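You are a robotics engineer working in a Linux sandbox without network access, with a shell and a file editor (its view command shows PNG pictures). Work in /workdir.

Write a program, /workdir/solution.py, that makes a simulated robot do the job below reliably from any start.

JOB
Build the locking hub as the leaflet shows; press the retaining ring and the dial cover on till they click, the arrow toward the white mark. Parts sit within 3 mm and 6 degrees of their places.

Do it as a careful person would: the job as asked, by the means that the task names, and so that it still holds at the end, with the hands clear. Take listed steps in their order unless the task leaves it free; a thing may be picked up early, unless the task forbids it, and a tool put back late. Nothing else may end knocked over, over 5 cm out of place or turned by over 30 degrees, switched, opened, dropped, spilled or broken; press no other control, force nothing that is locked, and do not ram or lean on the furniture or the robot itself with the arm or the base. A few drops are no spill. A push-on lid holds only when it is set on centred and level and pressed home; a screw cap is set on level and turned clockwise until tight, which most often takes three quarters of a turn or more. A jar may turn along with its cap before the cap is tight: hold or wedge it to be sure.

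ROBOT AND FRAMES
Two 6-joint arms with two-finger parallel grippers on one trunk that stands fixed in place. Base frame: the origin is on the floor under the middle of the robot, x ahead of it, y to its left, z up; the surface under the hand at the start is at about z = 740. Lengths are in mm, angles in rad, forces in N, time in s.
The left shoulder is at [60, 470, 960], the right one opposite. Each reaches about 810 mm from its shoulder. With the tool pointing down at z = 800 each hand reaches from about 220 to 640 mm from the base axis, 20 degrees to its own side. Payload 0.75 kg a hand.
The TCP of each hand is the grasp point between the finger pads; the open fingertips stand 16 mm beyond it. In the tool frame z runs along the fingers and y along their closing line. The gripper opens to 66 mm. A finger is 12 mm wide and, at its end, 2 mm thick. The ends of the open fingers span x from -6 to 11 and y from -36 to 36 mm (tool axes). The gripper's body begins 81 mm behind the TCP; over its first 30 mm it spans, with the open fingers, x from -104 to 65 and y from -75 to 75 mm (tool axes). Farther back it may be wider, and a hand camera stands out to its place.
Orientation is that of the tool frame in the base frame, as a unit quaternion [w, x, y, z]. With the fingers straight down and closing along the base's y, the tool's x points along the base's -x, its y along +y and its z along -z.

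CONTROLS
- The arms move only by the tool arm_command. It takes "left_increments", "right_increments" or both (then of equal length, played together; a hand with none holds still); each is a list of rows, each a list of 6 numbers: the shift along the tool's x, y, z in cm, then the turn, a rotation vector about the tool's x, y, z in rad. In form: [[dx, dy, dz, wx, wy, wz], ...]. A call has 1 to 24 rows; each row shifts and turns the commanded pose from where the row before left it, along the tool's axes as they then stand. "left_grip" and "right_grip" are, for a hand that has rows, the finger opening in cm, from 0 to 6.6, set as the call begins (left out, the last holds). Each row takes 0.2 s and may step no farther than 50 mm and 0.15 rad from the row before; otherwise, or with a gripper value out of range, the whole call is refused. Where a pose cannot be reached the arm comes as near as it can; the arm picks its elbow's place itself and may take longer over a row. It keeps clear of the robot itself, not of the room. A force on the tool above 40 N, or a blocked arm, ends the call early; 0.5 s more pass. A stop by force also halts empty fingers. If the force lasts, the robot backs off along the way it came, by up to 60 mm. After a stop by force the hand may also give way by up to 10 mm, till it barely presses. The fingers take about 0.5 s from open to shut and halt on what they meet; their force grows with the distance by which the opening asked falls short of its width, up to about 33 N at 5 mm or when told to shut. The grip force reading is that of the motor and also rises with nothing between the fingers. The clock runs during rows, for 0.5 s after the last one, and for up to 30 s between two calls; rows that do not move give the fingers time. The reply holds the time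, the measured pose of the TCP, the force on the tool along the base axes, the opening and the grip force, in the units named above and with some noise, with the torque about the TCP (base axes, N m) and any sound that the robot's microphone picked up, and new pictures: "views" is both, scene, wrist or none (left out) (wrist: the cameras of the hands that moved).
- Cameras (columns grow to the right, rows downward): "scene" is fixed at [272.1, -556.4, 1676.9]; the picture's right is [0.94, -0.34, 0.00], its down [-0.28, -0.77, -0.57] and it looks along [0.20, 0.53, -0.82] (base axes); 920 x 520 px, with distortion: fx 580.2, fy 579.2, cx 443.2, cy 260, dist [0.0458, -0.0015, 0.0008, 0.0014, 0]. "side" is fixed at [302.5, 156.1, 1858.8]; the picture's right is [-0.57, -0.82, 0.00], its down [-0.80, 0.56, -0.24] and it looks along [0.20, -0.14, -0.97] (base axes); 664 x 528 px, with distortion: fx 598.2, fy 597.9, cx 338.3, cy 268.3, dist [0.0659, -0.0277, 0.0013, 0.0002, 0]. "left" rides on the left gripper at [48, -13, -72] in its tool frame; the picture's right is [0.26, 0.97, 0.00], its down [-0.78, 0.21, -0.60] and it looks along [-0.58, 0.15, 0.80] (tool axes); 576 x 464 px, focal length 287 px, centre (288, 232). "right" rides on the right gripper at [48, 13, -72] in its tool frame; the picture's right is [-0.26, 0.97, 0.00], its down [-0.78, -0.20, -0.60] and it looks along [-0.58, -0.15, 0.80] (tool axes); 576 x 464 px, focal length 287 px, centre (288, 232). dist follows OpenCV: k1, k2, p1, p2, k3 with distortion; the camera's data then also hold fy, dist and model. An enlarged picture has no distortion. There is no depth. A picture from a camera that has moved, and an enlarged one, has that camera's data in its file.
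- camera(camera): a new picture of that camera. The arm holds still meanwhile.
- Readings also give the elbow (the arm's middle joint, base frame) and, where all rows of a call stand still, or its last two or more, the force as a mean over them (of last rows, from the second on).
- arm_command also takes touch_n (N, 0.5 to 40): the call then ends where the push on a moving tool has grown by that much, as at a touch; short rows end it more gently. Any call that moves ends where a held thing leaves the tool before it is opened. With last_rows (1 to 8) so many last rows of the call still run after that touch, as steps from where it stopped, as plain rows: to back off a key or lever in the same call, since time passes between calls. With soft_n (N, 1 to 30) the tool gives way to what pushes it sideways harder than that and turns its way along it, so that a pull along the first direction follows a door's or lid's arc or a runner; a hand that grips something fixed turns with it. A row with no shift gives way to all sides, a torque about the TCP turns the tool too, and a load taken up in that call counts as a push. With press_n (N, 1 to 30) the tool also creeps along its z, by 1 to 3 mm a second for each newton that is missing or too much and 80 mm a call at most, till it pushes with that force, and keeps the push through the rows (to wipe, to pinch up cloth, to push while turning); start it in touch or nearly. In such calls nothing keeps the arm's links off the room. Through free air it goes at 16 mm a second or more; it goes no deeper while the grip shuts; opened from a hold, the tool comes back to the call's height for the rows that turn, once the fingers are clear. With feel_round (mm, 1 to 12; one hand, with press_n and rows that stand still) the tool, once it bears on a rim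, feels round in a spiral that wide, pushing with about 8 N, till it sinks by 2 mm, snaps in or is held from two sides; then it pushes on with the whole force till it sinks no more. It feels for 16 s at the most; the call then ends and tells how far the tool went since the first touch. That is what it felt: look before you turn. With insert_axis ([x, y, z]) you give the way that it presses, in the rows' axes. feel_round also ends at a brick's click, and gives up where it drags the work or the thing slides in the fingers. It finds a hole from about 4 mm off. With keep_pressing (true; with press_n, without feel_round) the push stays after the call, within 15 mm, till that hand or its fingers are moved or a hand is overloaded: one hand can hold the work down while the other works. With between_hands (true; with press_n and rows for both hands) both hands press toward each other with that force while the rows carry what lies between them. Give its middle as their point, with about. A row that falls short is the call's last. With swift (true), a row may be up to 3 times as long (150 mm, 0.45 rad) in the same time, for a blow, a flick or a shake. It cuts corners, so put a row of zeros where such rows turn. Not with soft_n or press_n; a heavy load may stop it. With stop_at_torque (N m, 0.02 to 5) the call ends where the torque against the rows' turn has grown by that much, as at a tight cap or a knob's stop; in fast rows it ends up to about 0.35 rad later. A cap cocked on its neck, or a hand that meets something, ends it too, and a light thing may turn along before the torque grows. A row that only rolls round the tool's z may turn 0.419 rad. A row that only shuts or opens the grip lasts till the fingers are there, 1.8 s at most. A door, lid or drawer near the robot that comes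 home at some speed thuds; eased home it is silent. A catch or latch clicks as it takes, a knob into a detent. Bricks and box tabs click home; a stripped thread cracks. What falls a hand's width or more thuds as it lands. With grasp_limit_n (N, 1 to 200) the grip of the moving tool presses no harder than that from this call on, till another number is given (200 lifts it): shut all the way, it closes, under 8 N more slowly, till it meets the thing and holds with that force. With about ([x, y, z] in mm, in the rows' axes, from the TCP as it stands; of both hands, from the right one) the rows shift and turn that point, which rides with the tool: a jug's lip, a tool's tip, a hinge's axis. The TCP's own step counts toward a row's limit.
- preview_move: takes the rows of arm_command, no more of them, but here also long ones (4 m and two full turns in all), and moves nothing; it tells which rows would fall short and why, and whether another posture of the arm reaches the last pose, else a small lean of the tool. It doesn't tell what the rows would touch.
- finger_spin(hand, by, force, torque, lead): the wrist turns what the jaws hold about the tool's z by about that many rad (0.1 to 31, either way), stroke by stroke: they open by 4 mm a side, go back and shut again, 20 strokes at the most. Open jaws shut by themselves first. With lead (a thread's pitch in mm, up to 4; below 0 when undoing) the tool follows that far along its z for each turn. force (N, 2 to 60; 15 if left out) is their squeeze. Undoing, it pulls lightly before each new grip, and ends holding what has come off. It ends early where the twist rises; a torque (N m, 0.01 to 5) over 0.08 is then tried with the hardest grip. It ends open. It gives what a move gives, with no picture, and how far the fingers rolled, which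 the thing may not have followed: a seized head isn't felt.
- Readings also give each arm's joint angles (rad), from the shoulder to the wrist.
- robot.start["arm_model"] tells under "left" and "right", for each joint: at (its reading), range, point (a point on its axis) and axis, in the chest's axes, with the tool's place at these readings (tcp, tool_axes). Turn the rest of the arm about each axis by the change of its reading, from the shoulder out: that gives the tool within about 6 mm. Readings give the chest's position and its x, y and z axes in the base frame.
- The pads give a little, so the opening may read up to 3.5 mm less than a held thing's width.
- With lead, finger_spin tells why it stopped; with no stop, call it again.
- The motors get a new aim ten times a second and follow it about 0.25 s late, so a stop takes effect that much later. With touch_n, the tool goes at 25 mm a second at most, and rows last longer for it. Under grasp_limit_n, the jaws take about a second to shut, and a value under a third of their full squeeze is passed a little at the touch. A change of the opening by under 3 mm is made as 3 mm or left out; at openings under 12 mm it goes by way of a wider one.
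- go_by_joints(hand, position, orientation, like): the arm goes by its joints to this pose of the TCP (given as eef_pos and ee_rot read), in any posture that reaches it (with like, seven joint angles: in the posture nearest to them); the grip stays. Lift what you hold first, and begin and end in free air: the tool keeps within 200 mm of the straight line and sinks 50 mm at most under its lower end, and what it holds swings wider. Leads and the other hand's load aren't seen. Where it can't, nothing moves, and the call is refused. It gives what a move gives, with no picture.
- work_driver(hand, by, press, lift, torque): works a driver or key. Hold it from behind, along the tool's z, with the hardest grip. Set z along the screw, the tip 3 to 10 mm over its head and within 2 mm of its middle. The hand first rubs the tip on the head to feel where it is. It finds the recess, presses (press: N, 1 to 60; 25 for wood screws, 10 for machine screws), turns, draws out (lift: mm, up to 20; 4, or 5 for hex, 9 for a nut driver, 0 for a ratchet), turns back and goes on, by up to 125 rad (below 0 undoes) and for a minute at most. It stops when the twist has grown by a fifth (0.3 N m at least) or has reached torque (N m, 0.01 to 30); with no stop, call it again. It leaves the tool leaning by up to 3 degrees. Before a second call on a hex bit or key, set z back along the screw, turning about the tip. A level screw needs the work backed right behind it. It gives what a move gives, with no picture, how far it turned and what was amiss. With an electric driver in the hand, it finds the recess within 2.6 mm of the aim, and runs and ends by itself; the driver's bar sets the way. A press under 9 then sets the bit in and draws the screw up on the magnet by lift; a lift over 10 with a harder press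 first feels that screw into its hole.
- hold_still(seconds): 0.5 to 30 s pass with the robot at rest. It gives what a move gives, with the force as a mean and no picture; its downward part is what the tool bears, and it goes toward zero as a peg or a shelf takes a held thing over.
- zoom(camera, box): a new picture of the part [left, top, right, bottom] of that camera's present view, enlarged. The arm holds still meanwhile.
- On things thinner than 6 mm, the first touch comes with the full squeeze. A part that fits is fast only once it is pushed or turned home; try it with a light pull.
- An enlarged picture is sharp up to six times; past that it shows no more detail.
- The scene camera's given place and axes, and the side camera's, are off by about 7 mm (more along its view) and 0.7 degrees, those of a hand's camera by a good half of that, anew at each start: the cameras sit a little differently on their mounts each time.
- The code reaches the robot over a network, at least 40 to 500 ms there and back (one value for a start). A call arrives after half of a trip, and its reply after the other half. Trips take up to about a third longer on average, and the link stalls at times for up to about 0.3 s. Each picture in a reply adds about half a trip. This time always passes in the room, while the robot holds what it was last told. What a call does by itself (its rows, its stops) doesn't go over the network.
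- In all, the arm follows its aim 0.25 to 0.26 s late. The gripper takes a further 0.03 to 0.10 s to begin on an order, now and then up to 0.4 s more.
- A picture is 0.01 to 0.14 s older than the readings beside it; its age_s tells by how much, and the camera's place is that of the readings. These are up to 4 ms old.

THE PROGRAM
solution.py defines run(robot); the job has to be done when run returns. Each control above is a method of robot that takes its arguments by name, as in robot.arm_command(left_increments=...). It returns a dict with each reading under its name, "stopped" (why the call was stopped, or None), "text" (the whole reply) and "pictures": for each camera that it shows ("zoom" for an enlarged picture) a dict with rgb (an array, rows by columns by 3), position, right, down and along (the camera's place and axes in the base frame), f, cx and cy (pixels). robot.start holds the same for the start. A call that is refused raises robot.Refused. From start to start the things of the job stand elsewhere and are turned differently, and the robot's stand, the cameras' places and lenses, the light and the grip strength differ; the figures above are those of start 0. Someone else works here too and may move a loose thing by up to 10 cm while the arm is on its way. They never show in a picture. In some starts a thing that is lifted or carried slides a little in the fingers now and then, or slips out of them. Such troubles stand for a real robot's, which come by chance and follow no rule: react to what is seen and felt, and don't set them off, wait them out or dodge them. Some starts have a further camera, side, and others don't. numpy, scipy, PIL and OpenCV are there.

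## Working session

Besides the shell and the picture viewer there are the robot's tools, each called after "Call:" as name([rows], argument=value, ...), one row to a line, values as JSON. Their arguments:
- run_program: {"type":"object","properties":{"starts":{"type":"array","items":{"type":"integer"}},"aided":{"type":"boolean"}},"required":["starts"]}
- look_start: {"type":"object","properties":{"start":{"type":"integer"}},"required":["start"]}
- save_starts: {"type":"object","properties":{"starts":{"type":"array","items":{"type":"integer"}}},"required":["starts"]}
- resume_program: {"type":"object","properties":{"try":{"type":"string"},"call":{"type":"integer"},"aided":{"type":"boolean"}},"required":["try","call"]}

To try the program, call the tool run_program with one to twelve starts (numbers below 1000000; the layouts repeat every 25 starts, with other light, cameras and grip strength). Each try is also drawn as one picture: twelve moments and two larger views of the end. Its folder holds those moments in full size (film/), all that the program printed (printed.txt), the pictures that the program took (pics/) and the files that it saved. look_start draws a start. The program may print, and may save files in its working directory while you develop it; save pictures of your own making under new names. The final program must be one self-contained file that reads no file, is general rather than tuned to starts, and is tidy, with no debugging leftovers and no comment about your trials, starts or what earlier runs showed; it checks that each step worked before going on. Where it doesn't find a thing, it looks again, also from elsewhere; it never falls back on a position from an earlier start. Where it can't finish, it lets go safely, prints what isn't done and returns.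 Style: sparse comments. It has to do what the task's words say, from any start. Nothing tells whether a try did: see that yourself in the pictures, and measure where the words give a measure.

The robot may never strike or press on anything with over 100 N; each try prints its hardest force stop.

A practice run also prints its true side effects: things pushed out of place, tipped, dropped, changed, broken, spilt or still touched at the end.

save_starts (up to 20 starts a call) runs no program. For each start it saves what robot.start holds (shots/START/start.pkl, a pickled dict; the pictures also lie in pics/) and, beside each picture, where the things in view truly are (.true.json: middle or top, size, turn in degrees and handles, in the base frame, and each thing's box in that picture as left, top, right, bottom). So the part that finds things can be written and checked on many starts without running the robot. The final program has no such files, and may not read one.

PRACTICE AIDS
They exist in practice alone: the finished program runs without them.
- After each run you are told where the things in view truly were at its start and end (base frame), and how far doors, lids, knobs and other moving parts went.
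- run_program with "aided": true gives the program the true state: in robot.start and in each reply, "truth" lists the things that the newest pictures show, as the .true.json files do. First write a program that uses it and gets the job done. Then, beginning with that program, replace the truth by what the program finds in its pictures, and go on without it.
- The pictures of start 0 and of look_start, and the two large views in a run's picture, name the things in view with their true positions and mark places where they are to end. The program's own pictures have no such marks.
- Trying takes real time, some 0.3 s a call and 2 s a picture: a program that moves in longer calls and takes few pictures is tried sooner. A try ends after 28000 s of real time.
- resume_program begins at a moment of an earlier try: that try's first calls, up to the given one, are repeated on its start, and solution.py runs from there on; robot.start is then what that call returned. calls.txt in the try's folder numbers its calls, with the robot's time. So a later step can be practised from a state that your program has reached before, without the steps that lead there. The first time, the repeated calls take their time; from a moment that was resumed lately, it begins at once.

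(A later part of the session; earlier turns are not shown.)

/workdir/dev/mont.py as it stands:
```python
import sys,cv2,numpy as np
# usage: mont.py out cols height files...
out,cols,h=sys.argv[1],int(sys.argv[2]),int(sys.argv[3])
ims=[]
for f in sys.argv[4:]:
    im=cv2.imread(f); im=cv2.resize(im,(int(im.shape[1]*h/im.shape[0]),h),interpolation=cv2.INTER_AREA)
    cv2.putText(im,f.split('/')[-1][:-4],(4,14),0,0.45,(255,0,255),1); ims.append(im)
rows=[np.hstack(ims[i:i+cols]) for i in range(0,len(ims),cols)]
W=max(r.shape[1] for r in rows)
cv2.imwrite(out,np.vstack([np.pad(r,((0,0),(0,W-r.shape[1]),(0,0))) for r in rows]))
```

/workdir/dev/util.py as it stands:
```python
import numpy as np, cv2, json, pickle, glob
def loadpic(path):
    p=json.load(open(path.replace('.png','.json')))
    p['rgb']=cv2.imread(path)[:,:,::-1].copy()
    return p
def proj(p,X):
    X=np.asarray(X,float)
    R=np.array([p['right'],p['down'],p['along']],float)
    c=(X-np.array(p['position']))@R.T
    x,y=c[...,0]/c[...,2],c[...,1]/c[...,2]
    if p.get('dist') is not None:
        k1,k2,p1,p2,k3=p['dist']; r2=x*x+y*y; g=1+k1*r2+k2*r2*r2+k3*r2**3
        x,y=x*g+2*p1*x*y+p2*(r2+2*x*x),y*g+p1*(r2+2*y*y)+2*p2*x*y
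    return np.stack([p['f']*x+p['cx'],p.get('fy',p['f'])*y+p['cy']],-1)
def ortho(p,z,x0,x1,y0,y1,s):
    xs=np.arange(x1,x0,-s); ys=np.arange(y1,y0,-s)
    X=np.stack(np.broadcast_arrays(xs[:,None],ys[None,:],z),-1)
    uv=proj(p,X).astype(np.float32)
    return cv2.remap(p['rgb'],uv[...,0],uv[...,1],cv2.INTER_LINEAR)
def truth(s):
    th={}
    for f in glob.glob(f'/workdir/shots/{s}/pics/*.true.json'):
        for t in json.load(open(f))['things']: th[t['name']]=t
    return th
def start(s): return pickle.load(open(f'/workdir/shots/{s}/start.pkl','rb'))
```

View /workdir/pics/m.png

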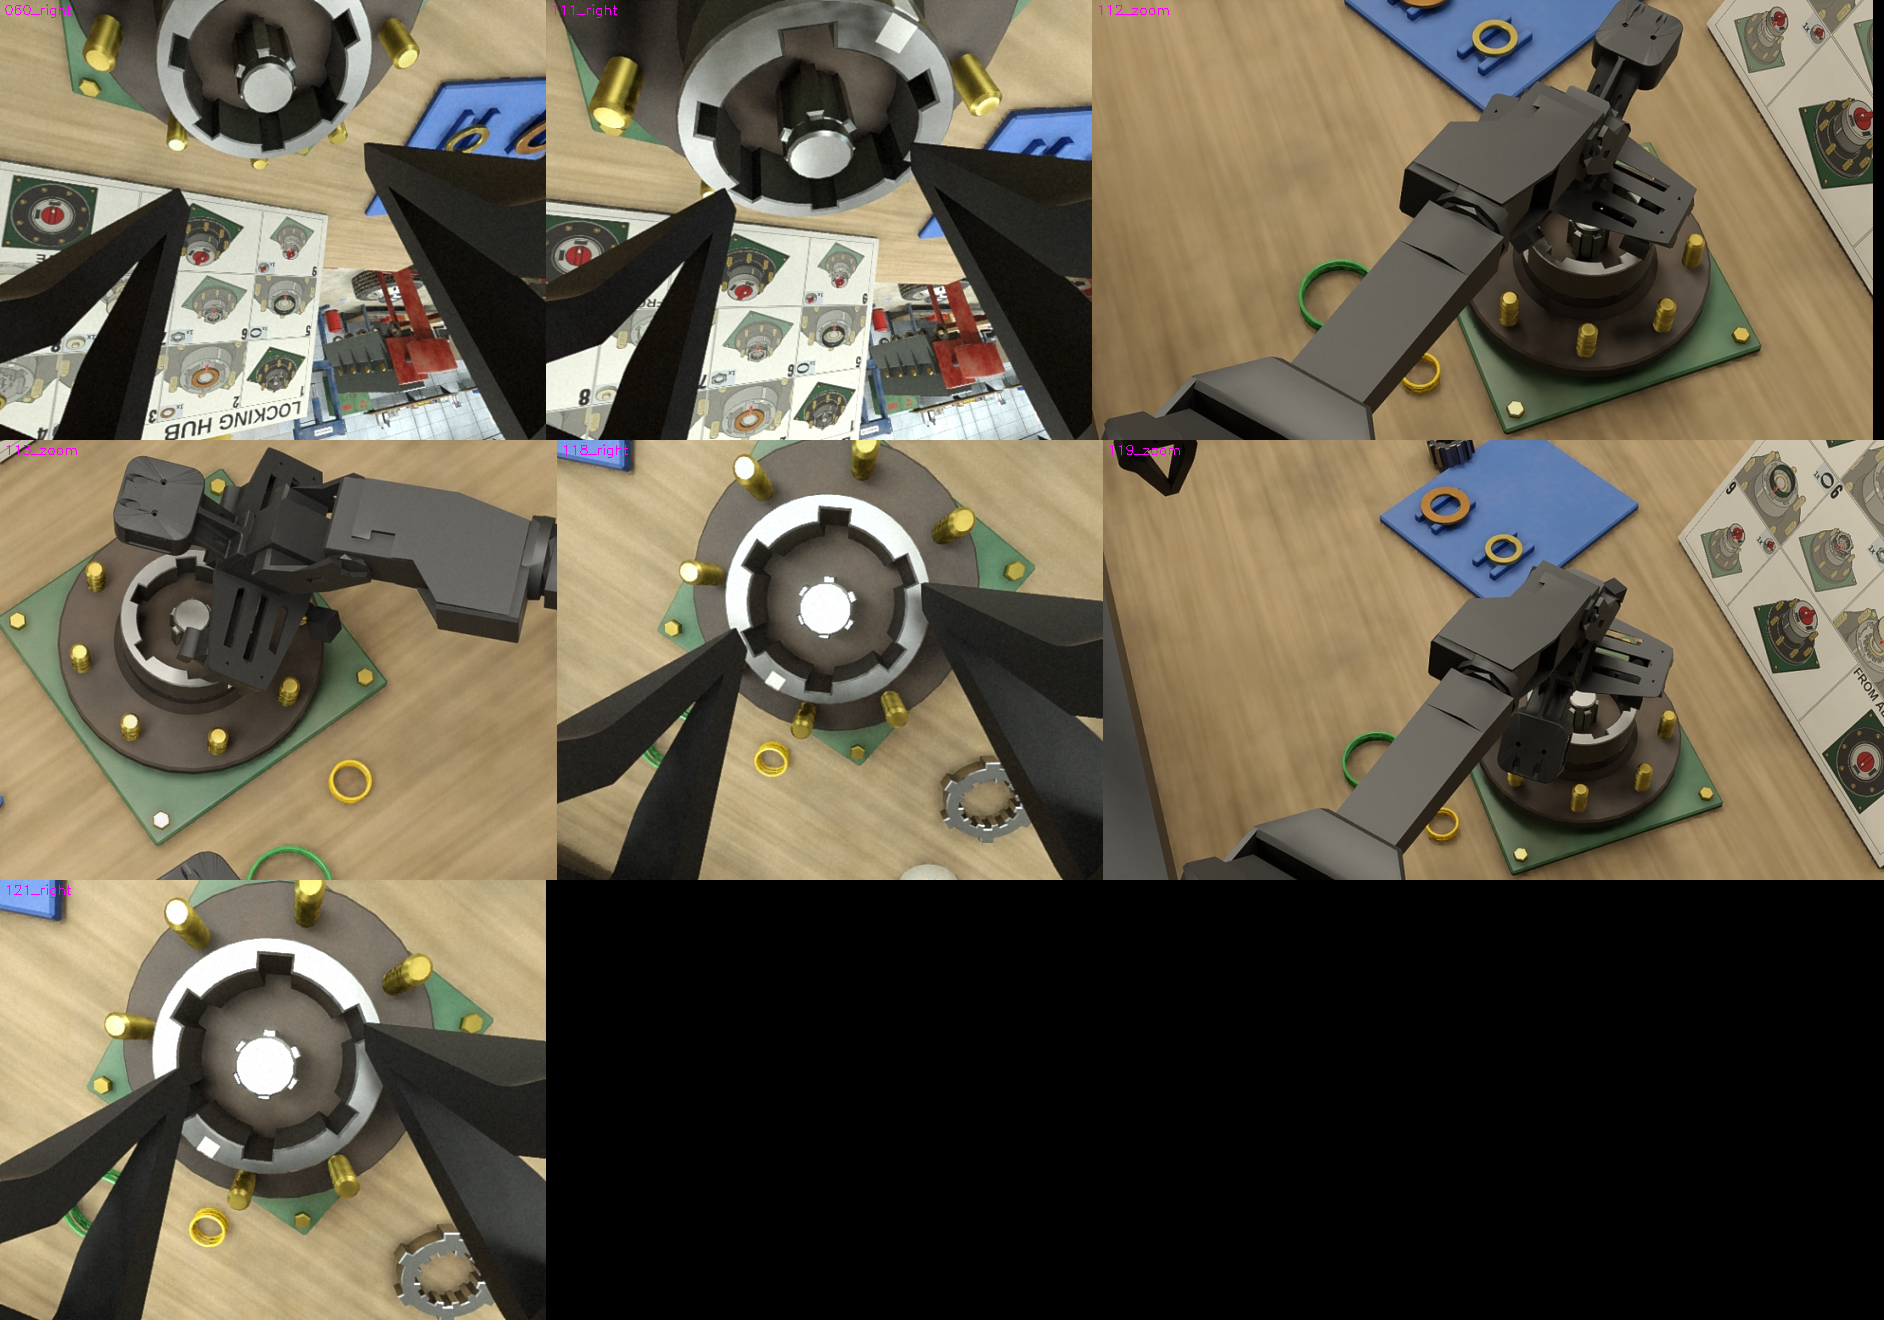

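```bash
cd /workdir
cat > dev/base0.py <<'EOF'
import numpy as np, cv2, pickle
from scipy.spatial.transform import Rotation as Rot
def quat(q): return Rot.from_quat([q[1],q[2],q[3],q[0]]).as_matrix()
def rv(w): return cv2.Rodrigues(np.asarray(w,float))[0]
def vr(R): return Rot.from_matrix(R).as_rotvec()
def T(R,p):
    M=np.eye(4);M[:3,:3]=R;M[:3,3]=p;return M
JI=[0,1,3,4,5,6]
LOG=[]
class Arm:
    def __init__(s,robot,h,start=None):
        s.r=robot;s.h=h;s.last=start or robot.start
        m=s.last['arm_model'][h]; c=np.array(s.last['chest position'])
        s.at=np.array(m['at'])[JI]; s.lim=np.array(m['range'])[JI]
        s.pt=np.array(m['point'])[JI]+[0,0,960]; s.ax=np.array(m['axis'])[JI]; s.ax/=np.linalg.norm(s.ax,axis=1)[:,None]
        s.home=T(Rot.from_matrix(np.array(m['tool_axes']).T).as_matrix(),np.array(m['tcp'])+[0,0,960])
        s.sh=s.pt[1]; s.qc=s.at.copy()
    def fk(s,q,jac=False):
        M=np.eye(4);A=[];P=[]
        for a,p,d in zip(s.ax,s.pt,q-s.at):
            A.append(M[:3,:3]@a);P.append(M[:3,:3]@p+M[:3,3])
            R=rv(a*d);M=M@T(R,p-R@p)
        M=M@s.home
        if not jac: return M
        A=np.array(A);return M,np.vstack([np.cross(A,M[:3,3]-np.array(P)).T,A.T])
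    def ik(s,G,q):
        q=np.array(q,float)
        for i in range(60):
            M,J=s.fk(q,True); e=np.r_[G[:3,3]-M[:3,3],200*vr(G[:3,:3]@M[:3,:3].T)]
            if np.linalg.norm(e)<1e-3: return q
            J[3:]*=200; d=np.linalg.solve(J.T@J+np.eye(6),J.T@e); q+=d/max(1,abs(d).max()/0.3)
        raise Exception('ik')
    def read(s): return T(quat(s.last[s.h+'_ee_rot']),s.last[s.h+'_eef_pos'])
    def q(s): return s.ik(s.read(),np.array(s.last[s.h+'_joint angles'])[JI])
    def orient(s,p,lean,roll=0,az=0):
        d=np.array(p)-s.sh; a=np.arctan2(d[1],d[0])+np.radians(az)
        return T(rv([0,0,a])@rv([0,-np.radians(lean),0])@np.diag([-1,1,-1.])@rv([0,0,np.radians(roll)]),p)
    def play(s,qs,**k):
        M=s.fk(s.qc);rows=[]
        for q in qs:
            N=s.fk(q);D=np.linalg.inv(M)@N;rows.append(list(D[:3,3]/10)+list(vr(D[:3,:3])));M=N
        for i in range(0,len(rows),24):
            s.last=s.r.arm_command(**{s.h+'_increments':rows[i:i+24]},**k)
        s.qc=np.array(qs[-1])
        LOG.append(dict(h=s.h,qc=s.qc.copy(),q=s.q(),r={k:v for k,v in s.last.items() if k not in('pictures','truth')}))
        if s.last['stopped']: print('STOP',s.last['text'])
    def go(s,G,step=30,**k):
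        M=s.fk(s.qc);w=vr(M[:3,:3].T@G[:3,:3])
        n=int(max(1,np.ceil(np.linalg.norm(G[:3,3]-M[:3,3])/step),np.ceil(np.linalg.norm(w)/0.12)))
        qs=[s.qc]
        for i in range(1,n+1):
            qs.append(s.ik(T(M[:3,:3]@rv(w*i/n),M[:3,3]+(G[:3,3]-M[:3,3])*i/n),qs[-1]))
        s.play(qs[1:],**k)
    def goj(s,q,**k):
        n=int(max(1,np.ceil(abs(q-s.qc).sum()/0.12),np.ceil(abs(q-s.qc)[:3].sum()/0.06)))
        s.play([s.qc+(q-s.qc)*i/n for i in range(1,n+1)],**k)
def project(p,X):
    c=np.array([p['right'],p['down'],p['along']])@(np.array(X)-p['position'])
    return np.array([p['f']*c[0]/c[2]+p['cx'],p['f']*c[1]/c[2]+p['cy']]),c[2]
def zoom_at(robot,cam,p,X,r):
    uv,d=project(p,X);w=p['f']*r/d;H,W=p['rgb'].shape[:2]
    b=[max(0,uv[0]-w*W/H),max(0,uv[1]-w),min(W,uv[0]+w*W/H),min(H,uv[1]+w)]
    return robot.zoom(camera=cam,box=[int(x) for x in b])['pictures']['zoom']
EOF
cat > dev/e2.py <<'EOF'
def run(robot):
    R=Arm(robot,'right');L=Arm(robot,'left')
    sc=robot.start['pictures']['scene']
    th={t['name']:t for t in robot.start['truth']}
    def look(A,X,r,lean,dist,az=0,roll=0):
        G=A.orient(X,lean,roll,az)
        cam=np.array([48,13 if A.h=='right' else -13,-72.])
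        G[:3,3]=np.array(X)+G[:3,:3]@(cam/np.linalg.norm(cam))*dist
        U=A.fk(A.qc);U[2,3]=max(U[2,3],880);A.go(U)
        A.go(G); p=robot.camera(camera=A.h)['pictures'][A.h]
        zoom_at(robot,A.h,p,X,r)
    # gripper silhouettes
    for k in range(2):
        P=np.array([380,-380,1020.]); v=sc['position']-P; v/=np.linalg.norm(v)
        z=np.array([1,0.3,0.]); z-=v*(z@v); z/=np.linalg.norm(z)
        x=-v if k==0 else np.cross(v,z)
        R.go(T(np.array([x,np.cross(z,x),z]).T,P+[250,80,0]))
        print(R.read())
        zoom_at(robot,'scene',sc,P+[250,80,0]-60*z,110)
        zoom_at(robot,'scene',sc,P+[250,80,0]-20*z,50)
    R.go(R.orient([450,-300,950],0))
    for n,r in [('clutch ring',55),('cam cup',45),('dial spring',25),('return spring',45),('dial cover',65)]:
        X=th[n]['centre']
        if n=='dial cover':
            look(R,X,r,15,90); look(R,X,r,35,90)
        else:
            look(R,X,r,-25 if n in('clutch ring','cam cup') else 0,110); look(R,X,r,25,90)
    look(R,[555,-52,810],60,15,90); look(R,[555,-52,810],60,35,80)
    R.go(R.orient([300,-400,950],0))
    L.go(L.orient([400,250,950],0))
    for n,r in [('thrust washer',45),('retaining ring',35),('drive gear',40)]:
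        X=th[n]['centre']
        look(L,X,r,-10 if n!='retaining ring' else 5,100); look(L,X,r,25,80)
    L.go(L.orient([300,400,950],0))
    for P,lean in [([400,-300,860],0),([540,-70,900],25)]:
        R.go(R.orient(P,lean)); q0=R.qc.copy()
        for j in range(6):
            for d in (1,0.5,0,-0.5,-1,0):
                q=q0.copy();q[j]+=d*0.06;R.play([q,q,q])
    pickle.dump(LOG,open('log.pkl','wb'))
EOF
cat dev/base0.py dev/e2.py > solution.py
```

```text
(no output)
```

Call:
run_program(starts=[0], aided=true)

```text
start 0: the program crashed; ended at 12 s after 11 calls; force stops 0; side effects: none; picture: runs/004_start0/film.png
truly, at the start (base frame, mm): thrust washer middle [539.0, 275.0, 762.0], turned -65.0 degrees; drive gear middle [576.0, 364.0, 759.0], turned -170.0 degrees; return spring middle [374.0, -4.0, 747.0], turned -129.0 degrees; dial spring middle [412.0, -87.0, 746.0], turned -127.0 degrees; clutch ring middle [498.0, -266.0, 746.0], turned 100.0 degrees; cam cup middle [380.0, -301.0, 753.0], turned -125.0 degrees; retaining ring middle [577.0, 193.0, 762.0], turned -65.0 degrees; dial cover middle [651.0, -325.0, 766.0], turned -162.0 degrees
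truly, at the end (base frame, mm): thrust washer middle [539.0, 275.0, 762.0], turned -65.0 degrees; drive gear middle [576.0, 364.0, 759.0], turned -170.0 degrees; return spring middle [374.0, -4.0, 747.0], turned -129.0 degrees; dial spring middle [412.0, -87.0, 746.0], turned -127.0 degrees; clutch ring middle [498.0, -266.0, 746.0], turned 100.0 degrees; cam cup middle [380.0, -301.0, 753.0], turned -125.0 degrees; retaining ring middle [577.0, 193.0, 762.0], turned -65.0 degrees; dial cover middle [651.0, -325.0, 766.0], turned -162.0 degrees
[[-1.41950625e-01 -2.07817739e-01  9.67812899e-01  5.68000000e+02]
 [ 1.93018612e-01  9.53134765e-01  2.32976254e-01 -2.62900000e+02]
 [-9.70872719e-01  2.19877027e-01 -9.51853841e-02  1.02700000e+03]
 [ 0.00000000e+00  0.00000000e+00  0.00000000e+00  1.00000000e+00]]
[[-1.39669740e-01 -1.91431478e-01  9.71517551e-01  5.69200000e+02]
 [ 2.15066574e-01  9.51848291e-01  2.18474713e-01 -2.64100000e+02]
 [-9.66560258e-01  2.39455257e-01 -9.17738915e-02  1.02800000e+03]
 [ 0.00000000e+00  0.00000000e+00  0.00000000e+00  1.00000000e+00]]
Traceback (most recent call last):
  File "solution.py", line 90, in run
    look(R,X,r,-25 if n in('clutch ring','cam cup') else 0,110); look(R,X,r,25,90)
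    ~~~~^^^^^^^^^^^^^^^^^^^^^^^^^^^^^^^^^^^^^^^^^^^^^^^^^^^^^^^
  File "solution.py", line 74, in look
    zoom_at(robot,A.h,p,X,r)
    ~~~~~~~^^^^^^^^^^^^^^^^^
  File "solution.py", line 63, in zoom_at
    return robot.zoom(camera=cam,box=[int(x) for x in b])['pictures']['zoom']
           ~~~~~~~~~~^^^^^^^^^^^^^^^^^^^^^^^^^^^^^^^^^^^^
Refused: 802 is not a number from 0 to 576
```

```bash
cd /workdir; cat runs/004_start0/calls.txt; python3 dev/mont.py pics/m.png 3 300 $(ls runs/004_start0/pics/*.png | grep -v /000_) runs/004_start0/film/11*
```

```text
1 3.5 s arm_command
2 3.8 s zoom
3 3.9 s zoom
4 4.8 s arm_command
5 5.0 s zoom
6 5.2 s zoom
7 10.1 s arm_command
8 10.9 s arm_command
9 11.8 s arm_command
10 12.1 s camera
```

View /workdir/pics/m.png

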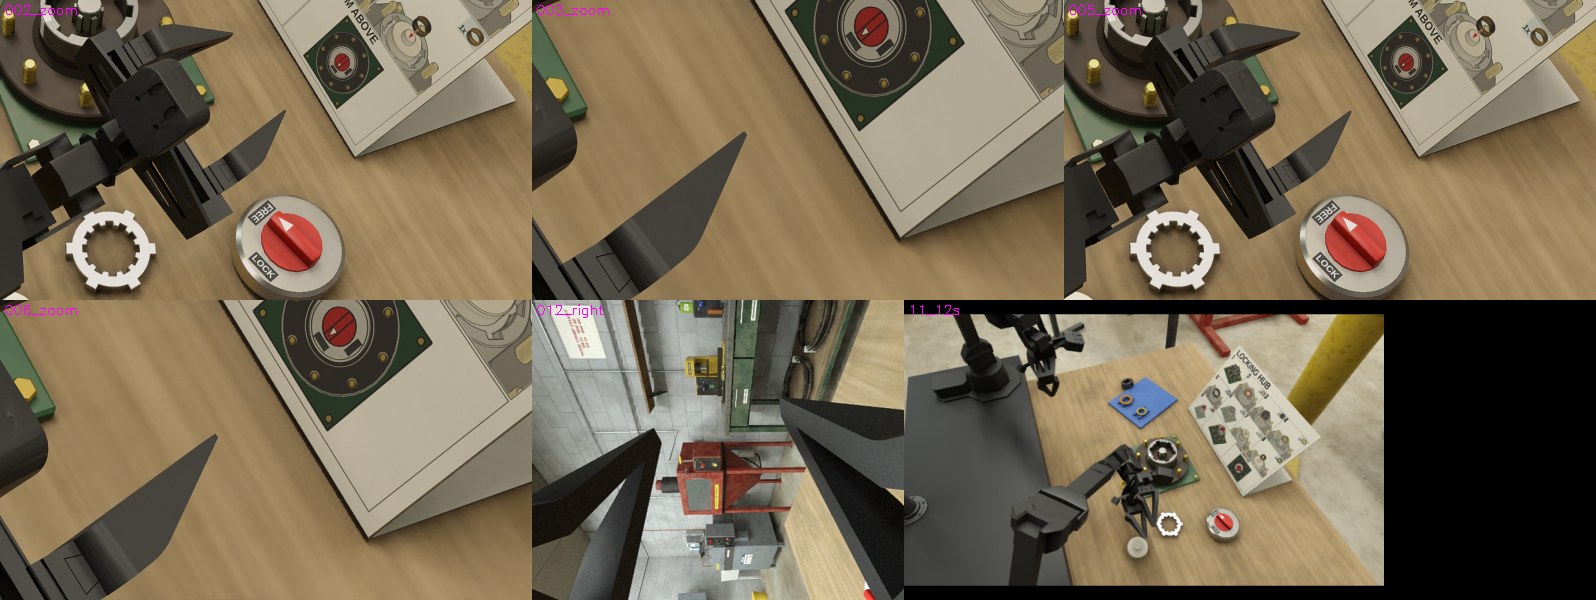

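```bash
cd /workdir; python3 - <<'EOF'
s=open('dev/base0.py').read()
s=s.replace("        if s.last['stopped']: print('STOP',s.last['text'])\n","""        if s.last['stopped'] or np.linalg.norm(s.read()[:3,3]-s.fk(s.qc)[:3,3])>45: print('STOP',s.last['stopped'],s.fk(s.qc)[:3,3],s.last['text'])
    def jump(s,G,like=None):
        x,y,z,w=Rot.from_matrix(G[:3,:3]).as_quat()
        k={} if like is None else dict(like=list(np.insert(like,2,0)))
        s.last=s.r.go_by_joints(hand=s.h,position=list(G[:3,3]),orientation=[w,x,y,z],**k)
        s.qc=s.ik(G,np.array(s.last[s.h+'_joint angles'])[JI])
        print('jump',s.last['time_s'],s.last['stopped'],(s.read()-G)[:3,3].round(1),(s.q()-s.qc).round(4),s.qc.round(2),s.last[s.h+'_ft_force'])
""")
open('dev/base0.py','w').write(s)
s=open('dev/e2.py').read()
s=s.replace("P=np.array([380,-380,1020.])","P=np.array([480,-200,1000.])").replace("z=np.array([1,0.3,0.])","z=np.array([0,1,0.])").replace("R.go(T(np.array([x,np.cross(z,x),z]).T,P+[250,80,0]))","R.jump(T(np.array([x,np.cross(z,x),z]).T,P))").replace("P+[250,80,0]","P").replace("        print(R.read())\n","        print(R.read().round(3).tolist())\n")
s=s.replace("    R.go(R.orient([450,-300,950],0))\n","    R.jump(R.orient([450,-300,950],0),R.at)\n    R.jump(R.orient([450,-300,940],0),R.at)\n    R.play([R.qc]*3);print(R.q()-R.qc)\n")
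s=s.replace("    # gripper silh","    L.go(L.orient([300,400,1000],0))\n    # gripper silh")
open('dev/e2.py','w').write(s)
EOF
cat dev/base0.py dev/e2.py > solution.py
```

```text
(no output)
```

Call:
run_program(starts=[0], aided=true)

```text
start 0: the program crashed; ended at 3 s after 2 calls; force stops 0; side effects: none; picture: runs/005_start0/film.png
truly, at the start (base frame, mm): thrust washer middle [539.0, 275.0, 762.0], turned -65.0 degrees; drive gear middle [576.0, 364.0, 759.0], turned -170.0 degrees; return spring middle [374.0, -4.0, 747.0], turned -129.0 degrees; dial spring middle [412.0, -87.0, 746.0], turned -127.0 degrees; clutch ring middle [498.0, -266.0, 746.0], turned 100.0 degrees; cam cup middle [380.0, -301.0, 753.0], turned -125.0 degrees; retaining ring middle [577.0, 193.0, 762.0], turned -65.0 degrees; dial cover middle [651.0, -325.0, 766.0], turned -162.0 degrees
truly, at the end (base frame, mm): thrust washer middle [539.0, 275.0, 762.0], turned -65.0 degrees; drive gear middle [576.0, 364.0, 759.0], turned -170.0 degrees; return spring middle [374.0, -4.0, 747.0], turned -129.0 degrees; dial spring middle [412.0, -87.0, 746.0], turned -127.0 degrees; clutch ring middle [498.0, -266.0, 746.0], turned 100.0 degrees; cam cup middle [380.0, -301.0, 753.0], turned -125.0 degrees; retaining ring middle [577.0, 193.0, 762.0], turned -65.0 degrees; dial cover middle [651.0, -325.0, 766.0], turned -162.0 degrees; parts board middle [608.0, 257.0, 750.0], turned -65.0 degrees
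Traceback (most recent call last):
  File "solution.py", line 87, in run
    R.jump(T(np.array([x,np.cross(z,x),z]).T,P))
    ~~~~~~^^^^^^^^^^^^^^^^^^^^^^^^^^^^^^^^^^^^^^
  File "solution.py", line 50, in jump
    s.last=s.r.go_by_joints(hand=s.h,position=list(G[:3,3]),orientation=[w,x,y,z],**k)
           ~~~~~~~~~~~~~~~~^^^^^^^^^^^^^^^^^^^^^^^^^^^^^^^^^^^^^^^^^^^^^^^^^^^^^^^^^^^
Refused: it found no way there; nothing moved
```

```bash
cd /workdir; python3 - <<'EOF'
s=open('dev/e2.py').read()
a=s.index("    L.go(L.orient([300,400,1000],0))"); b=s.index("    R.jump(R.orient([450,-300,950],0),R.at)")
s=s[:a]+'''    P=np.array([430,-170,960.])
    R.go(R.orient(P,0))
    L.go(L.orient([330,150,1010],30))
    L.go(L.orient([330,150,1010],62))
    p=robot.camera(camera='left')['pictures']['left']
    v=p['position']-P; v[2]=0; v/=np.linalg.norm(v); z=np.array([0,0,-1.])
    for x in (np.cross(v,z) if np.cross(v,z)[0]<0 else -np.cross(v,z),v):
        R.go(T(np.array([x,np.cross(z,x),z]).T,P))
        print(R.read().round(3).tolist())
        zoom_at(robot,'left',p,P-80*z,115)
        zoom_at(robot,'left',p,P-25*z,55)
    L.go(L.orient([300,400,1000],0))
'''+s[b:]
open('dev/e2.py','w').write(s)
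EOF
cat dev/base0.py dev/e2.py > solution.py
```

```text
(no output)
```

Call:
run_program(starts=[0], aided=true)

```text
start 0: the program ran to its end; ended at 180 s after 163 calls; force stops 0; side effects: none; picture: runs/006_start0/film.png
truly, at the start (base frame, mm): thrust washer middle [539.0, 275.0, 762.0], turned -65.0 degrees; drive gear middle [576.0, 364.0, 759.0], turned -170.0 degrees; return spring middle [374.0, -4.0, 747.0], turned -129.0 degrees; dial spring middle [412.0, -87.0, 746.0], turned -127.0 degrees; clutch ring middle [498.0, -266.0, 746.0], turned 100.0 degrees; cam cup middle [380.0, -301.0, 753.0], turned -125.0 degrees; retaining ring middle [577.0, 193.0, 762.0], turned -65.0 degrees; dial cover middle [651.0, -325.0, 766.0], turned -162.0 degrees
truly, at the end (base frame, mm): thrust washer middle [539.0, 275.0, 762.0], turned -65.0 degrees; drive gear middle [576.0, 364.0, 759.0], turned -170.0 degrees; return spring middle [374.0, -4.0, 747.0], turned -129.0 degrees; dial spring middle [412.0, -87.0, 746.0], turned -127.0 degrees; clutch ring middle [498.0, -266.0, 746.0], turned 100.0 degrees; cam cup middle [380.0, -301.0, 753.0], turned -125.0 degrees; retaining ring middle [577.0, 193.0, 762.0], turned -65.0 degrees; dial cover middle [651.0, -325.0, 766.0], turned -162.0 degrees; leaflet middle [864.0, -50.0, 873.0], turned -90.0 degrees; parts board middle [608.0, 257.0, 750.0], turned -65.0 degrees
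[[-0.914, -0.405, -0.002, 428.7], [-0.405, 0.914, 0.008, -172.5], [-0.002, 0.008, -1.0, 962.4], [0.0, 0.0, 0.0, 1.0]]
[[-0.408, 0.913, -0.002, 428.7], [0.913, 0.408, 0.008, -170.3], [0.008, 0.002, -1.0, 963.3], [0.0, 0.0, 0.0, 1.0]]
jump 17.0 None [ -1.9   1.3 -17.1] [ 0.0049  0.0419 -0.0023 -0.0006  0.0056  0.0072] [ 0.41  0.27  1.58  0.    1.29 -0.  ] [9.8, 4.6, 0.2]
jump 17.8 None [ -1.4   1.  -12.9] [ 0.0036  0.0342 -0.0057 -0.0004  0.0084  0.0039] [ 0.41  0.28  1.6   0.    1.26 -0.  ] [6.8, 3.5, 1.3]
[ 0.003426    0.03431418 -0.00519017 -0.00036496  0.00774712  0.00373487]
STOP None [539.99999944 -70.00000048 899.99999983] time_s: 146.0
left_eef_pos: [303.8, 395.8, 946.9]
left_ee_rot: [-0.004, 0.141, 0.99, -0.007]
left_ft_force: [6.7, -2.0, -0.3]
left_mean force: [6.87, -1.4, -0.94]
left_moment: [-0.09, -0.18, 0.02]
left_width: 66.0
left_gripper_force: 0.1
left_joint angles: [0.284, -0.26, 0.0, 2.238, 0.016, 1.171, -0.007]
left_elbow: [40.8, 474.8, 1265.1]
right_eef_pos: [538.1, -73.7, 853.5]
right_ee_rot: [0.157, -0.334, 0.927, 0.06]
right_ft_force: [1.8, 2.4, -4.2]
right_mean force: [1.82, 2.21, -4.18]
right_moment: [0.0, -0.07, -0.01]
right_width: 66.0
right_gripper_force: 0.1
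right_joint angles: [0.689, 0.843, 0.0, 0.972, 0.01, 0.988, -0.007]
right_elbow: [263.0, -302.1, 1115.0]
right joints allow a turn about the tool's z of: [2.967, -2.967]
chest position: [-0.0, -0.1, 960.0]
chest axes: [[1.0, 0.0, 0.0], [0.0, 1.0, 0.0], [0.0, 0.0, 1.0]]
STOP None [541.90027163 -68.41659378 937.57467633] time_s: 148.5
left_eef_pos: [303.8, 395.8, 946.9]
left_ee_rot: [-0.004, 0.141, 0.99, -0.007]
left_ft_force: [6.4, -1.7, -1.6]
left_mean force: [6.65, -0.99, -0.79]
left_moment: [-0.11, -0.21, 0.01]
left_width: 66.0
left_gripper_force: 0.1
left_joint angles: [0.284, -0.26, 0.0, 2.238, 0.016, 1.171, -0.007]
left_elbow: [40.8, 474.8, 1265.1]
right_eef_pos: [543.5, -69.9, 892.1]
right_ee_rot: [0.185, -0.333, 0.922, 0.071]
right_ft_force: [0.2, 0.5, -4.5]
right_mean force: [0.72, 0.98, -4.37]
right_moment: [0.13, -0.18, 0.03]
right_width: 66.0
right_gripper_force: 0.0
right_joint angles: [0.688, 0.789, 0.0, 0.96, 0.012, 0.995, -0.01]
right_elbow: [257.1, -308.1, 1129.0]
right joints allow a turn about the tool's z of: [2.967, -2.967]
chest position: [-0.0, -0.1, 960.0]
chest axes: [[1.0, 0.0, 0.0], [0.0, 1.0, 0.0], [0.0, 0.0, 1.0]]
```

```bash
cd /workdir; ls runs/006_start0/pics/*_zoom.png | xargs -n1 basename | tr '\n' ' '; python3 dev/mont.py pics/m.png 2 464 $(ls runs/006_start0/pics/*_zoom.png | head -4)
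cat > dev/a2.py <<'EOF'
exec(open('/workdir/dev/base0.py').read())
from util import start
np.set_printoptions(precision=4,suppress=True,linewidth=150)
L=pickle.load(open('/workdir/runs/006_start0/log.pkl','rb'))
A=Arm(None,'right',start(0))
X=[];Y=[]
for i,l in enumerate(L):
    if l['h']!='right':continue
    r=l['r']
    M,J=A.fk(l['q'],True); J[:3]/=1000
    F=np.r_[r.get('right_mean force',r['right_ft_force']),r['right_moment']]
    tau=J.T@F; X.append(l['qc']-l['q']);Y.append(tau)
    if i>=len(L)-74: print((l['qc']-L[-1]['qc']*0)[:].round(2),(1000*(l['qc']-l['q'])).round(1),tau.round(2))
X=np.array(X);Y=np.array(Y)
for j in range(6): 
    c=np.polyfit(X[:,j],Y[:,j],1);print(j,c,np.std(Y[:,j]-np.polyval(c,X[:,j])))
EOF
cd dev; python3 a2.py
```

```text
007_zoom.png 008_zoom.png 011_zoom.png 012_zoom.png 021_zoom.png 026_zoom.png 031_zoom.png 035_zoom.png 040_zoom.png 045_zoom.png 049_zoom.png 054_zoom.png 059_zoom.png 063_zoom.png 068_zoom.png 072_zoom.png 079_zoom.png 084_zoom.png 089_zoom.png 093_zoom.png 098_zoom.png 102_zoom.png [ 0.46  0.27  1.93  3.14 -0.95 -3.14] [    0.8   -21.9    13.6  3140.9 -1940.5 -3146.1] [-0.44  0.48  2.43 -0.16  1.49  0.02]
[ 0.52  0.27  1.93  3.14 -0.95 -3.14] [    0.7   -26.6    22.4  3140.6 -1940.7 -3143.9] [-0.14  0.51  2.63 -0.04  1.33 -0.01]
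[ 0.49  0.27  1.93  3.14 -0.95 -3.14] [   -0.5   -27.7    24.6  3138.4 -1943.2 -3141.1] [0.13 0.68 2.72 0.1  1.39 0.04]
[ 0.46  0.27  1.93  3.14 -0.95 -3.14] [   -2.9   -26.9    23.7  3139.2 -1943.1 -3138.6] [0.15 0.49 2.07 0.1  0.95 0.03]
[ 0.43  0.27  1.93  3.14 -0.95 -3.14] [   -2.9   -25.8    24.4  3139.9 -1945.  -3139.7] [ 0.18  0.62  2.27  0.06  1.05 -0.03]
[ 0.4   0.27  1.93  3.14 -0.95 -3.14] [   -2.9   -25.9    30.4  3138.9 -1948.5 -3137.7] [ 0.09  0.5   2.47  0.03  1.31 -0.01]
[ 0.46  0.27  1.93  3.14 -0.95 -3.14] [    5.2   -29.7    30.7  3139.4 -1947.3 -3138.5] [-0.12  0.13  2.   -0.08  1.24 -0.02]
[ 0.46  0.33  1.93  3.14 -0.95 -3.14] [    2.5   -27.6    33.3  3143.  -1948.3 -3145.2] [-0.2   0.1   1.33 -0.02  0.88  0.03]
[ 0.46  0.3   1.93  3.14 -0.95 -3.14] [    2.1   -57.1    33.   3141.1 -1948.  -3136.2] [-0.27  1.06  1.21 -0.07  0.25  0.02]
[ 0.46  0.27  1.93  3.14 -0.95 -3.14] [    1.6   -67.8    32.7  3138.9 -1948.2 -3137.4] [-0.11  1.26  0.17 -0.04 -0.47 -0.  ]
[ 0.46  0.24  1.93  3.14 -0.95 -3.14] [    1.7   -71.8    35.1  3138.4 -1951.8 -3137.5] [-0.1   1.63  0.95 -0.01 -0.24 -0.02]
[ 0.46  0.21  1.93  3.14 -0.95 -3.14] [   -1.5   -67.8    34.9  3141.7 -1947.2 -3144.4] [-0.22  0.63 -1.19 -0.06 -0.97 -0.01]
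[ 0.46  0.27  1.93  3.14 -0.95 -3.14] [    0.5   -28.1    35.6  3138.6 -1947.6 -3140.7] [ 0.03 -0.7  -0.3   0.05  0.28  0.05]
[ 0.46  0.27  1.99  3.14 -0.95 -3.14] [   -0.6   -30.     41.2  3140.  -1947.1 -3140.3] [ 0.14 -1.2  -1.05  0.06 -0.2   0.  ]
[ 0.46  0.27  1.96  3.14 -0.95 -3.14] [   -0.4   -36.9    38.   3139.2 -1952.5 -3139.6] [-0.07  0.53  2.56 -0.05  1.32  0.  ]
[ 0.46  0.27  1.93  3.14 -0.95 -3.14] [   -0.7   -39.4    33.7  3140.4 -1944.9 -3141. ] [-0.03  0.53  2.52  0.01  1.59 -0.01]
[ 0.46  0.27  1.9   3.14 -0.95 -3.14] [    2.9   -40.3    36.3  3139.  -1947.6 -3132.7] [0.03 0.48 2.34 0.08 1.3  0.01]
[ 0.46  0.27  1.87  3.14 -0.95 -3.14] [    3.    -40.2    33.   3139.  -1947.7 -3132.7] [0.07 0.44 2.47 0.09 1.41 0.03]
[ 0.46  0.27  1.93  3.14 -0.95 -3.14] [    4.2   -39.6    34.   3139.6 -1940.8 -3131.8] [ 0.21 -0.89 -1.59  0.08 -0.52 -0.02]
[ 0.46  0.27  1.93  3.2  -0.95 -3.14] [    3.    -39.2    33.7  3150.6 -1945.9 -3139.7] [ 0.13  0.3   0.86 -0.06  0.31 -0.04]
[ 0.46  0.27  1.93  3.17 -0.95 -3.14] [    4.8   -39.8    34.8  3140.1 -1948.  -3140.7] [-0.01  0.14  0.44  0.05  0.14  0.04]
[ 0.46  0.27  1.93  3.14 -0.95 -3.14] [    4.    -39.9    34.7  3140.  -1947.5 -3142. ] [-0.15  0.24  0.52  0.01  0.14  0.02]
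[ 0.46  0.27  1.93  3.11 -0.95 -3.14] [    3.9   -39.6    34.   3140.  -1946.7 -3140.6] [-0.02  0.16  0.89  0.06  0.49  0.05]
[ 0.46  0.27  1.93  3.08 -0.95 -3.14] [    4.    -39.3    33.8  3134.9 -1947.3 -3134.1] [-0.09  0.25  0.77  0.02  0.36 -0.  ]
[ 0.46  0.27  1.93  3.14 -0.95 -3.14] [    2.6   -39.8    34.9  3141.9 -1950.1 -3138.6] [-0.1   0.44  1.51 -0.13  0.88 -0.07]
[ 0.46  0.27  1.93  3.14 -0.89 -3.14] [    0.3   -40.3    34.3  3143.9 -1838.1 -3144. ] [-0.24  0.25  0.62 -0.09  0.49 -0.02]
[ 0.46  0.27  1.93  3.14 -0.92 -3.14] [    0.7   -40.6    35.2  3142.8 -1880.8 -3143. ] [-0.07 -0.19 -0.4   0.   -0.33  0.01]
[ 0.46  0.27  1.93  3.14 -0.95 -3.14] [   -0.    -39.5    34.2  3138.2 -1944.9 -3139.1] [ 0.08  0.03  0.16  0.07 -0.05  0.01]
[ 0.46  0.27  1.93  3.14 -0.98 -3.14] [    0.4   -40.1    35.1  3138.1 -2001.9 -3138.7] [ 0.16 -0.06 -0.39  0.07 -0.27  0.01]
[ 0.46  0.27  1.93  3.14 -1.01 -3.14] [    1.4   -40.2    34.8  3141.1 -2065.  -3138.8] [-0.12  0.16  0.52 -0.06  0.09 -0.01]
[ 0.46  0.27  1.93  3.14 -0.95 -3.14] [    0.1   -40.5    35.8  3142.3 -1956.6 -3143.2] [-0.14  0.28  0.58  0.01  0.43  0.03]
[ 0.46  0.27  1.93  3.14 -0.95 -3.08] [    0.5   -40.     34.7  3141.7 -1952.2 -3135.9] [ 0.12 -0.02  0.45  0.    0.46 -0.02]
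[ 0.46  0.27  1.93  3.14 -0.95 -3.11] [    1.    -40.6    35.4  3140.7 -1949.8 -3144.4] [-0.24 -0.12  0.11 -0.    0.28  0.06]
[ 0.46  0.27  1.93  3.14 -0.95 -3.14] [    0.4   -40.4    35.1  3139.4 -1949.3 -3139.4] [-0.    0.36  1.39 -0.05  0.74 -0.03]
[ 0.46  0.27  1.93  3.14 -0.95 -3.17] [    0.    -41.     36.   3140.2 -1949.6 -3145.4] [ 0.01 -0.37 -0.1  -0.   -0.08  0.  ]
[ 0.46  0.27  1.93  3.14 -0.95 -3.2 ] [    0.8   -39.5    34.9  3136.6 -1949.2 -3137.8] [0.18 0.46 1.19 0.07 0.48 0.01]
[ 0.46  0.27  1.93  3.14 -0.95 -3.14] [    0.8   -39.8    35.4  3139.7 -1950.1 -3130.9] [0.12 0.48 1.23 0.15 0.46 0.04]
[ 0.69  0.74  1.03  3.14 -0.93 -3.14] [    5.3   -52.     58.3  3133.2 -1927.3 -3141.7] [0.1  1.24 3.44 0.02 2.45 0.01]
[ 0.75  0.74  1.03  3.14 -0.93 -3.14] [    6.9   -58.1    70.4  3133.1 -1933.5 -3139.6] [-0.11  0.25  1.47 -0.08  1.27 -0.01]
[ 0.72  0.74  1.03  3.14 -0.93 -3.14] [    0.6   -58.1    67.2  3132.1 -1929.8 -3134.7] [0.   0.58 2.32 0.02 1.86 0.02]
[ 0.69  0.74  1.03  3.14 -0.93 -3.14] [    1.1   -63.7    77.1  3130.6 -1934.  -3134.8] [-0.11  1.2   3.19 -0.05  2.3  -0.02]
[ 0.66  0.74  1.03  3.14 -0.93 -3.14] [   -0.5   -62.7    75.2  3132.1 -1933.4 -3137.1] [ 0.31 -0.16  1.03  0.12  1.04  0.01]
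[ 0.63  0.74  1.03  3.14 -0.93 -3.14] [   -2.7   -61.8    73.6  3131.1 -1932.1 -3136.7] [ 0.17 -1.05 -0.81 -0.   -0.26 -0.03]
[ 0.69  0.74  1.03  3.14 -0.93 -3.14] [    3.8   -64.6    78.5  3133.  -1935.2 -3139.4] [-0.25 -0.45  0.51 -0.06  0.74  0.03]
[ 0.69  0.8   1.03  3.14 -0.93 -3.14] [    4.1   -47.2    57.   3134.2 -1921.2 -3138.2] [-0.09 -1.69 -1.49  0.04 -0.53  0.04]
[ 0.69  0.77  1.03  3.14 -0.93 -3.14] [    4.3   -77.1    56.9  3133.3 -1923.1 -3137.7] [ 0.03  1.21  1.44 -0.07  0.71 -0.03]
[ 0.69  0.74  1.03  3.14 -0.93 -3.14] [    4.7  -102.4    58.2  3133.2 -1922.5 -3136.5] [ 0.33  2.24  0.7   0.05 -0.31 -0.01]
[ 0.69  0.71  1.03  3.14 -0.93 -3.14] [    6.9  -101.1    64.4  3128.2 -1926.7 -3130.4] [-0.06  1.32 -0.44 -0.08 -0.82 -0.05]
[ 0.69  0.68  1.03  3.14 -0.93 -3.14] [    6.4  -106.7    69.9  3130.  -1929.  -3132.4] [ 0.22  2.44  1.13  0.02 -0.1  -0.04]
[ 0.69  0.74  1.03  3.14 -0.93 -3.14] [    6.8   -45.4    64.9  3131.4 -1921.5 -3132.5] [ 0.2  -1.28 -0.84  0.09 -0.13  0.01]
[ 0.69  0.74  1.09  3.14 -0.93 -3.14] [    7.3   -49.7    60.1  3131.8 -1923.9 -3132.2] [ 0.05 -1.31 -1.36  0.04 -0.53 -0.  ]
[ 0.69  0.74  1.06  3.14 -0.93 -3.14] [    7.1   -49.5    57.6  3131.4 -1927.9 -3131. ] [0.02 0.67 2.45 0.04 1.98 0.02]
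[ 0.69  0.74  1.03  3.14 -0.93 -3.14] [    7.5   -52.9    56.2  3131.8 -1927.  -3130.7] [-0.02  1.01  3.23  0.06  2.52  0.03]
[ 0.69  0.74  1.    3.14 -0.93 -3.14] [    7.1   -62.7    72.4  3131.3 -1935.3 -3131.5] [ 0.18  0.96  2.84 -0.04  2.28 -0.06]
[ 0.69  0.74  0.97  3.14 -0.93 -3.14] [    7.2   -62.4    68.6  3131.9 -1929.5 -3131.6] [-0.14  0.41  1.61 -0.1   1.4  -0.03]
[ 0.69  0.74  1.03  3.14 -0.93 -3.14] [    7.1   -60.9    70.4  3131.9 -1922.6 -3133. ] [-0.17 -1.48 -1.34 -0.1  -0.7  -0.05]
[ 0.69  0.74  1.03  3.2  -0.93 -3.14] [    7.3   -61.6    70.4  3136.8 -1922.5 -3134.7] [-0.32 -1.17 -1.25 -0.11 -0.59 -0.03]
[ 0.69  0.74  1.03  3.17 -0.93 -3.14] [    7.3   -61.5    69.2  3128.1 -1926.5 -3135.3] [-0.18 -0.1   0.74  0.02  0.59  0.05]
[ 0.69  0.74  1.03  3.14 -0.93 -3.14] [    6.2   -60.5    69.8  3129.4 -1931.6 -3137.5] [0.07 1.4  3.1  0.09 2.15 0.04]
[ 0.69  0.74  1.03  3.11 -0.93 -3.14] [    7.5   -61.8    71.4  3119.7 -1928.6 -3131.1] [-0.11 -0.77 -0.44 -0.   -0.03  0.04]
[ 0.69  0.74  1.03  3.08 -0.93 -3.14] [    7.7   -61.9    71.5  3119.  -1929.6 -3131. ] [-0.22 -0.12  0.95  0.02  0.79  0.05]
[ 0.69  0.74  1.03  3.14 -0.93 -3.14] [    7.    -62.     71.9  3129.6 -1928.5 -3132.2] [ 0.    0.04  0.96 -0.06  0.76 -0.05]
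[ 0.69  0.74  1.03  3.14 -0.87 -3.14] [    7.7   -62.     71.2  3125.5 -1808.2 -3129.1] [-0.26 -1.5  -1.68 -0.07 -0.78 -0.01]
[ 0.69  0.74  1.03  3.14 -0.9  -3.14] [    4.8   -64.     70.7  3135.  -1860.  -3136.3] [-0.05 -1.18 -1.29  0.03 -0.74  0.01]
[ 0.69  0.74  1.03  3.14 -0.93 -3.14] [    5.1   -61.8    61.2  3133.5 -1910.6 -3135.6] [-0.25 -1.24 -1.63 -0.16 -1.02 -0.05]
[ 0.69  0.74  1.03  3.14 -0.96 -3.14] [    4.3   -62.8    62.9  3134.2 -1977.7 -3138.8] [-0.38  0.11  0.68 -0.12  0.49  0.01]
[ 0.69  0.74  1.03  3.14 -0.99 -3.14] [    4.6   -61.8    59.6  3132.7 -2032.9 -3137.5] [ 0.11 -0.95 -1.24  0.01 -0.82  0.01]
[ 0.69  0.74  1.03  3.14 -0.93 -3.14] [    4.3   -61.     63.5  3131.4 -1932.1 -3136.3] [ 0.01  0.99  2.52 -0.05  1.96 -0.02]
[ 0.69  0.74  1.03  3.14 -0.93 -3.08] [    4.3   -62.1    64.8  3131.4 -1926.  -3132.3] [ 0.16  0.33  0.98 -0.04  0.67 -0.07]
[ 0.69  0.74  1.03  3.14 -0.93 -3.11] [    4.2   -62.2    65.1  3127.9 -1927.1 -3135.3] [ 0.28  0.29  1.19  0.02  0.97 -0.01]
[ 0.69  0.74  1.03  3.14 -0.93 -3.14] [    4.4   -60.6    61.8  3130.3 -1917.4 -3139.5] [-0.05 -1.46 -1.51  0.04 -0.63  0.03]
[ 0.69  0.74  1.03  3.14 -0.93 -3.17] [    4.8   -61.3    64.8  3130.3 -1926.3 -3137. ] [0.16 1.18 3.03 0.07 2.13 0.04]
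[ 0.69  0.74  1.03  3.14 -0.93 -3.2 ] [    5.    -60.7    63.5  3128.4 -1925.  -3135. ] [ 0.13  0.35  1.55 -0.03  1.28 -0.02]
[ 0.69  0.74  1.03  3.14 -0.93 -3.14] [    4.5   -61.7    65.9  3129.7 -1922.7 -3130.2] [ 0.3  -1.28 -1.19  0.03 -0.44 -0.02]
0 [-5.6169  0.0011] 0.1905448553851153
1 [-8.8641 -0.0171] 0.9696818859175121
2 [-14.504    1.4539] 1.58633401426279
3 [ 0.0006 -0.0096] 0.07528664661203059
4 [-0.1726  0.2144] 1.001561051970794
5 [0.0023 0.0069] 0.028471156779921996
```

View /workdir/pics/m.png

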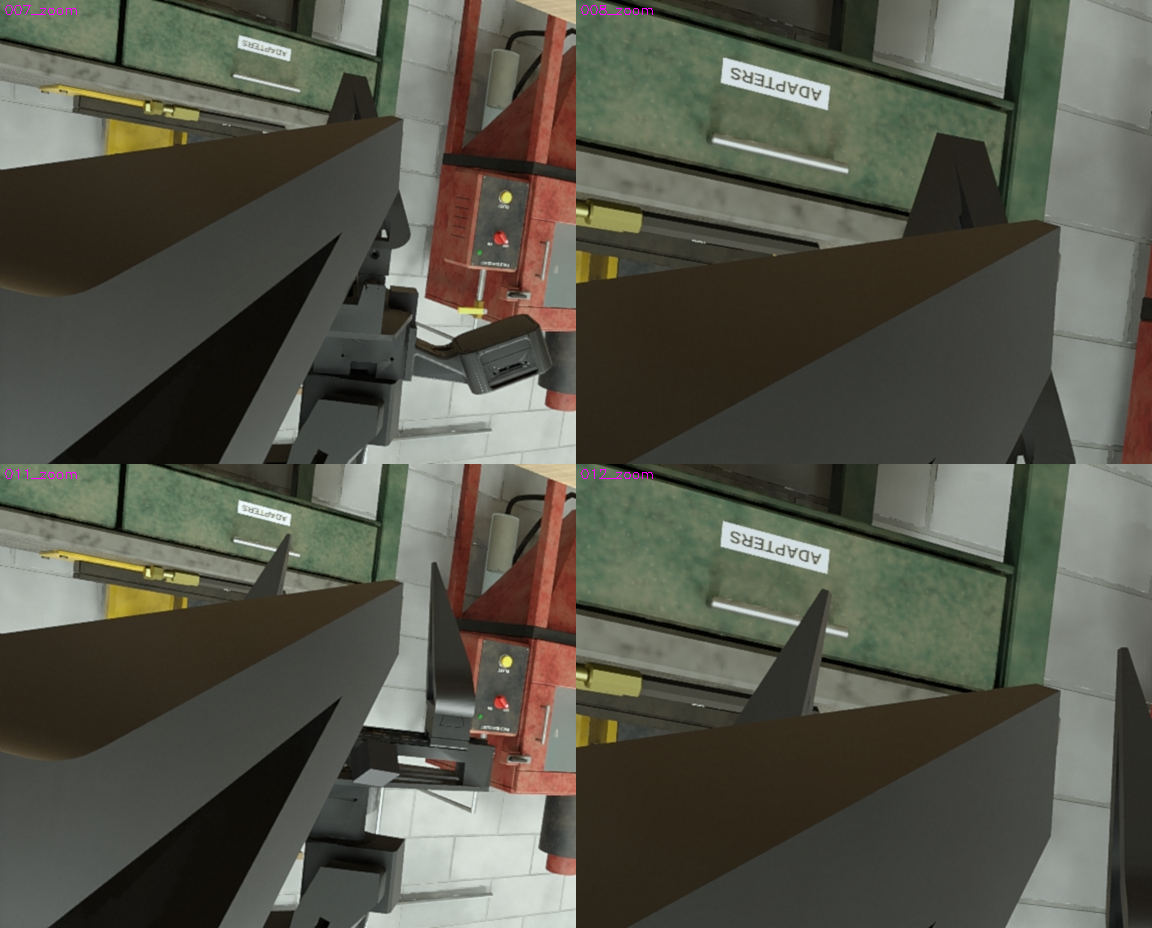

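```bash
cd /workdir; python3 dev/mont.py pics/m.png 4 380 $(ls runs/006_start0/pics/*_zoom.png | tail -18 | head -12); python3 dev/mont.py pics/m2.png 3 380 $(ls runs/006_start0/pics/*_zoom.png | tail -6)
```

```text
(no output)
```

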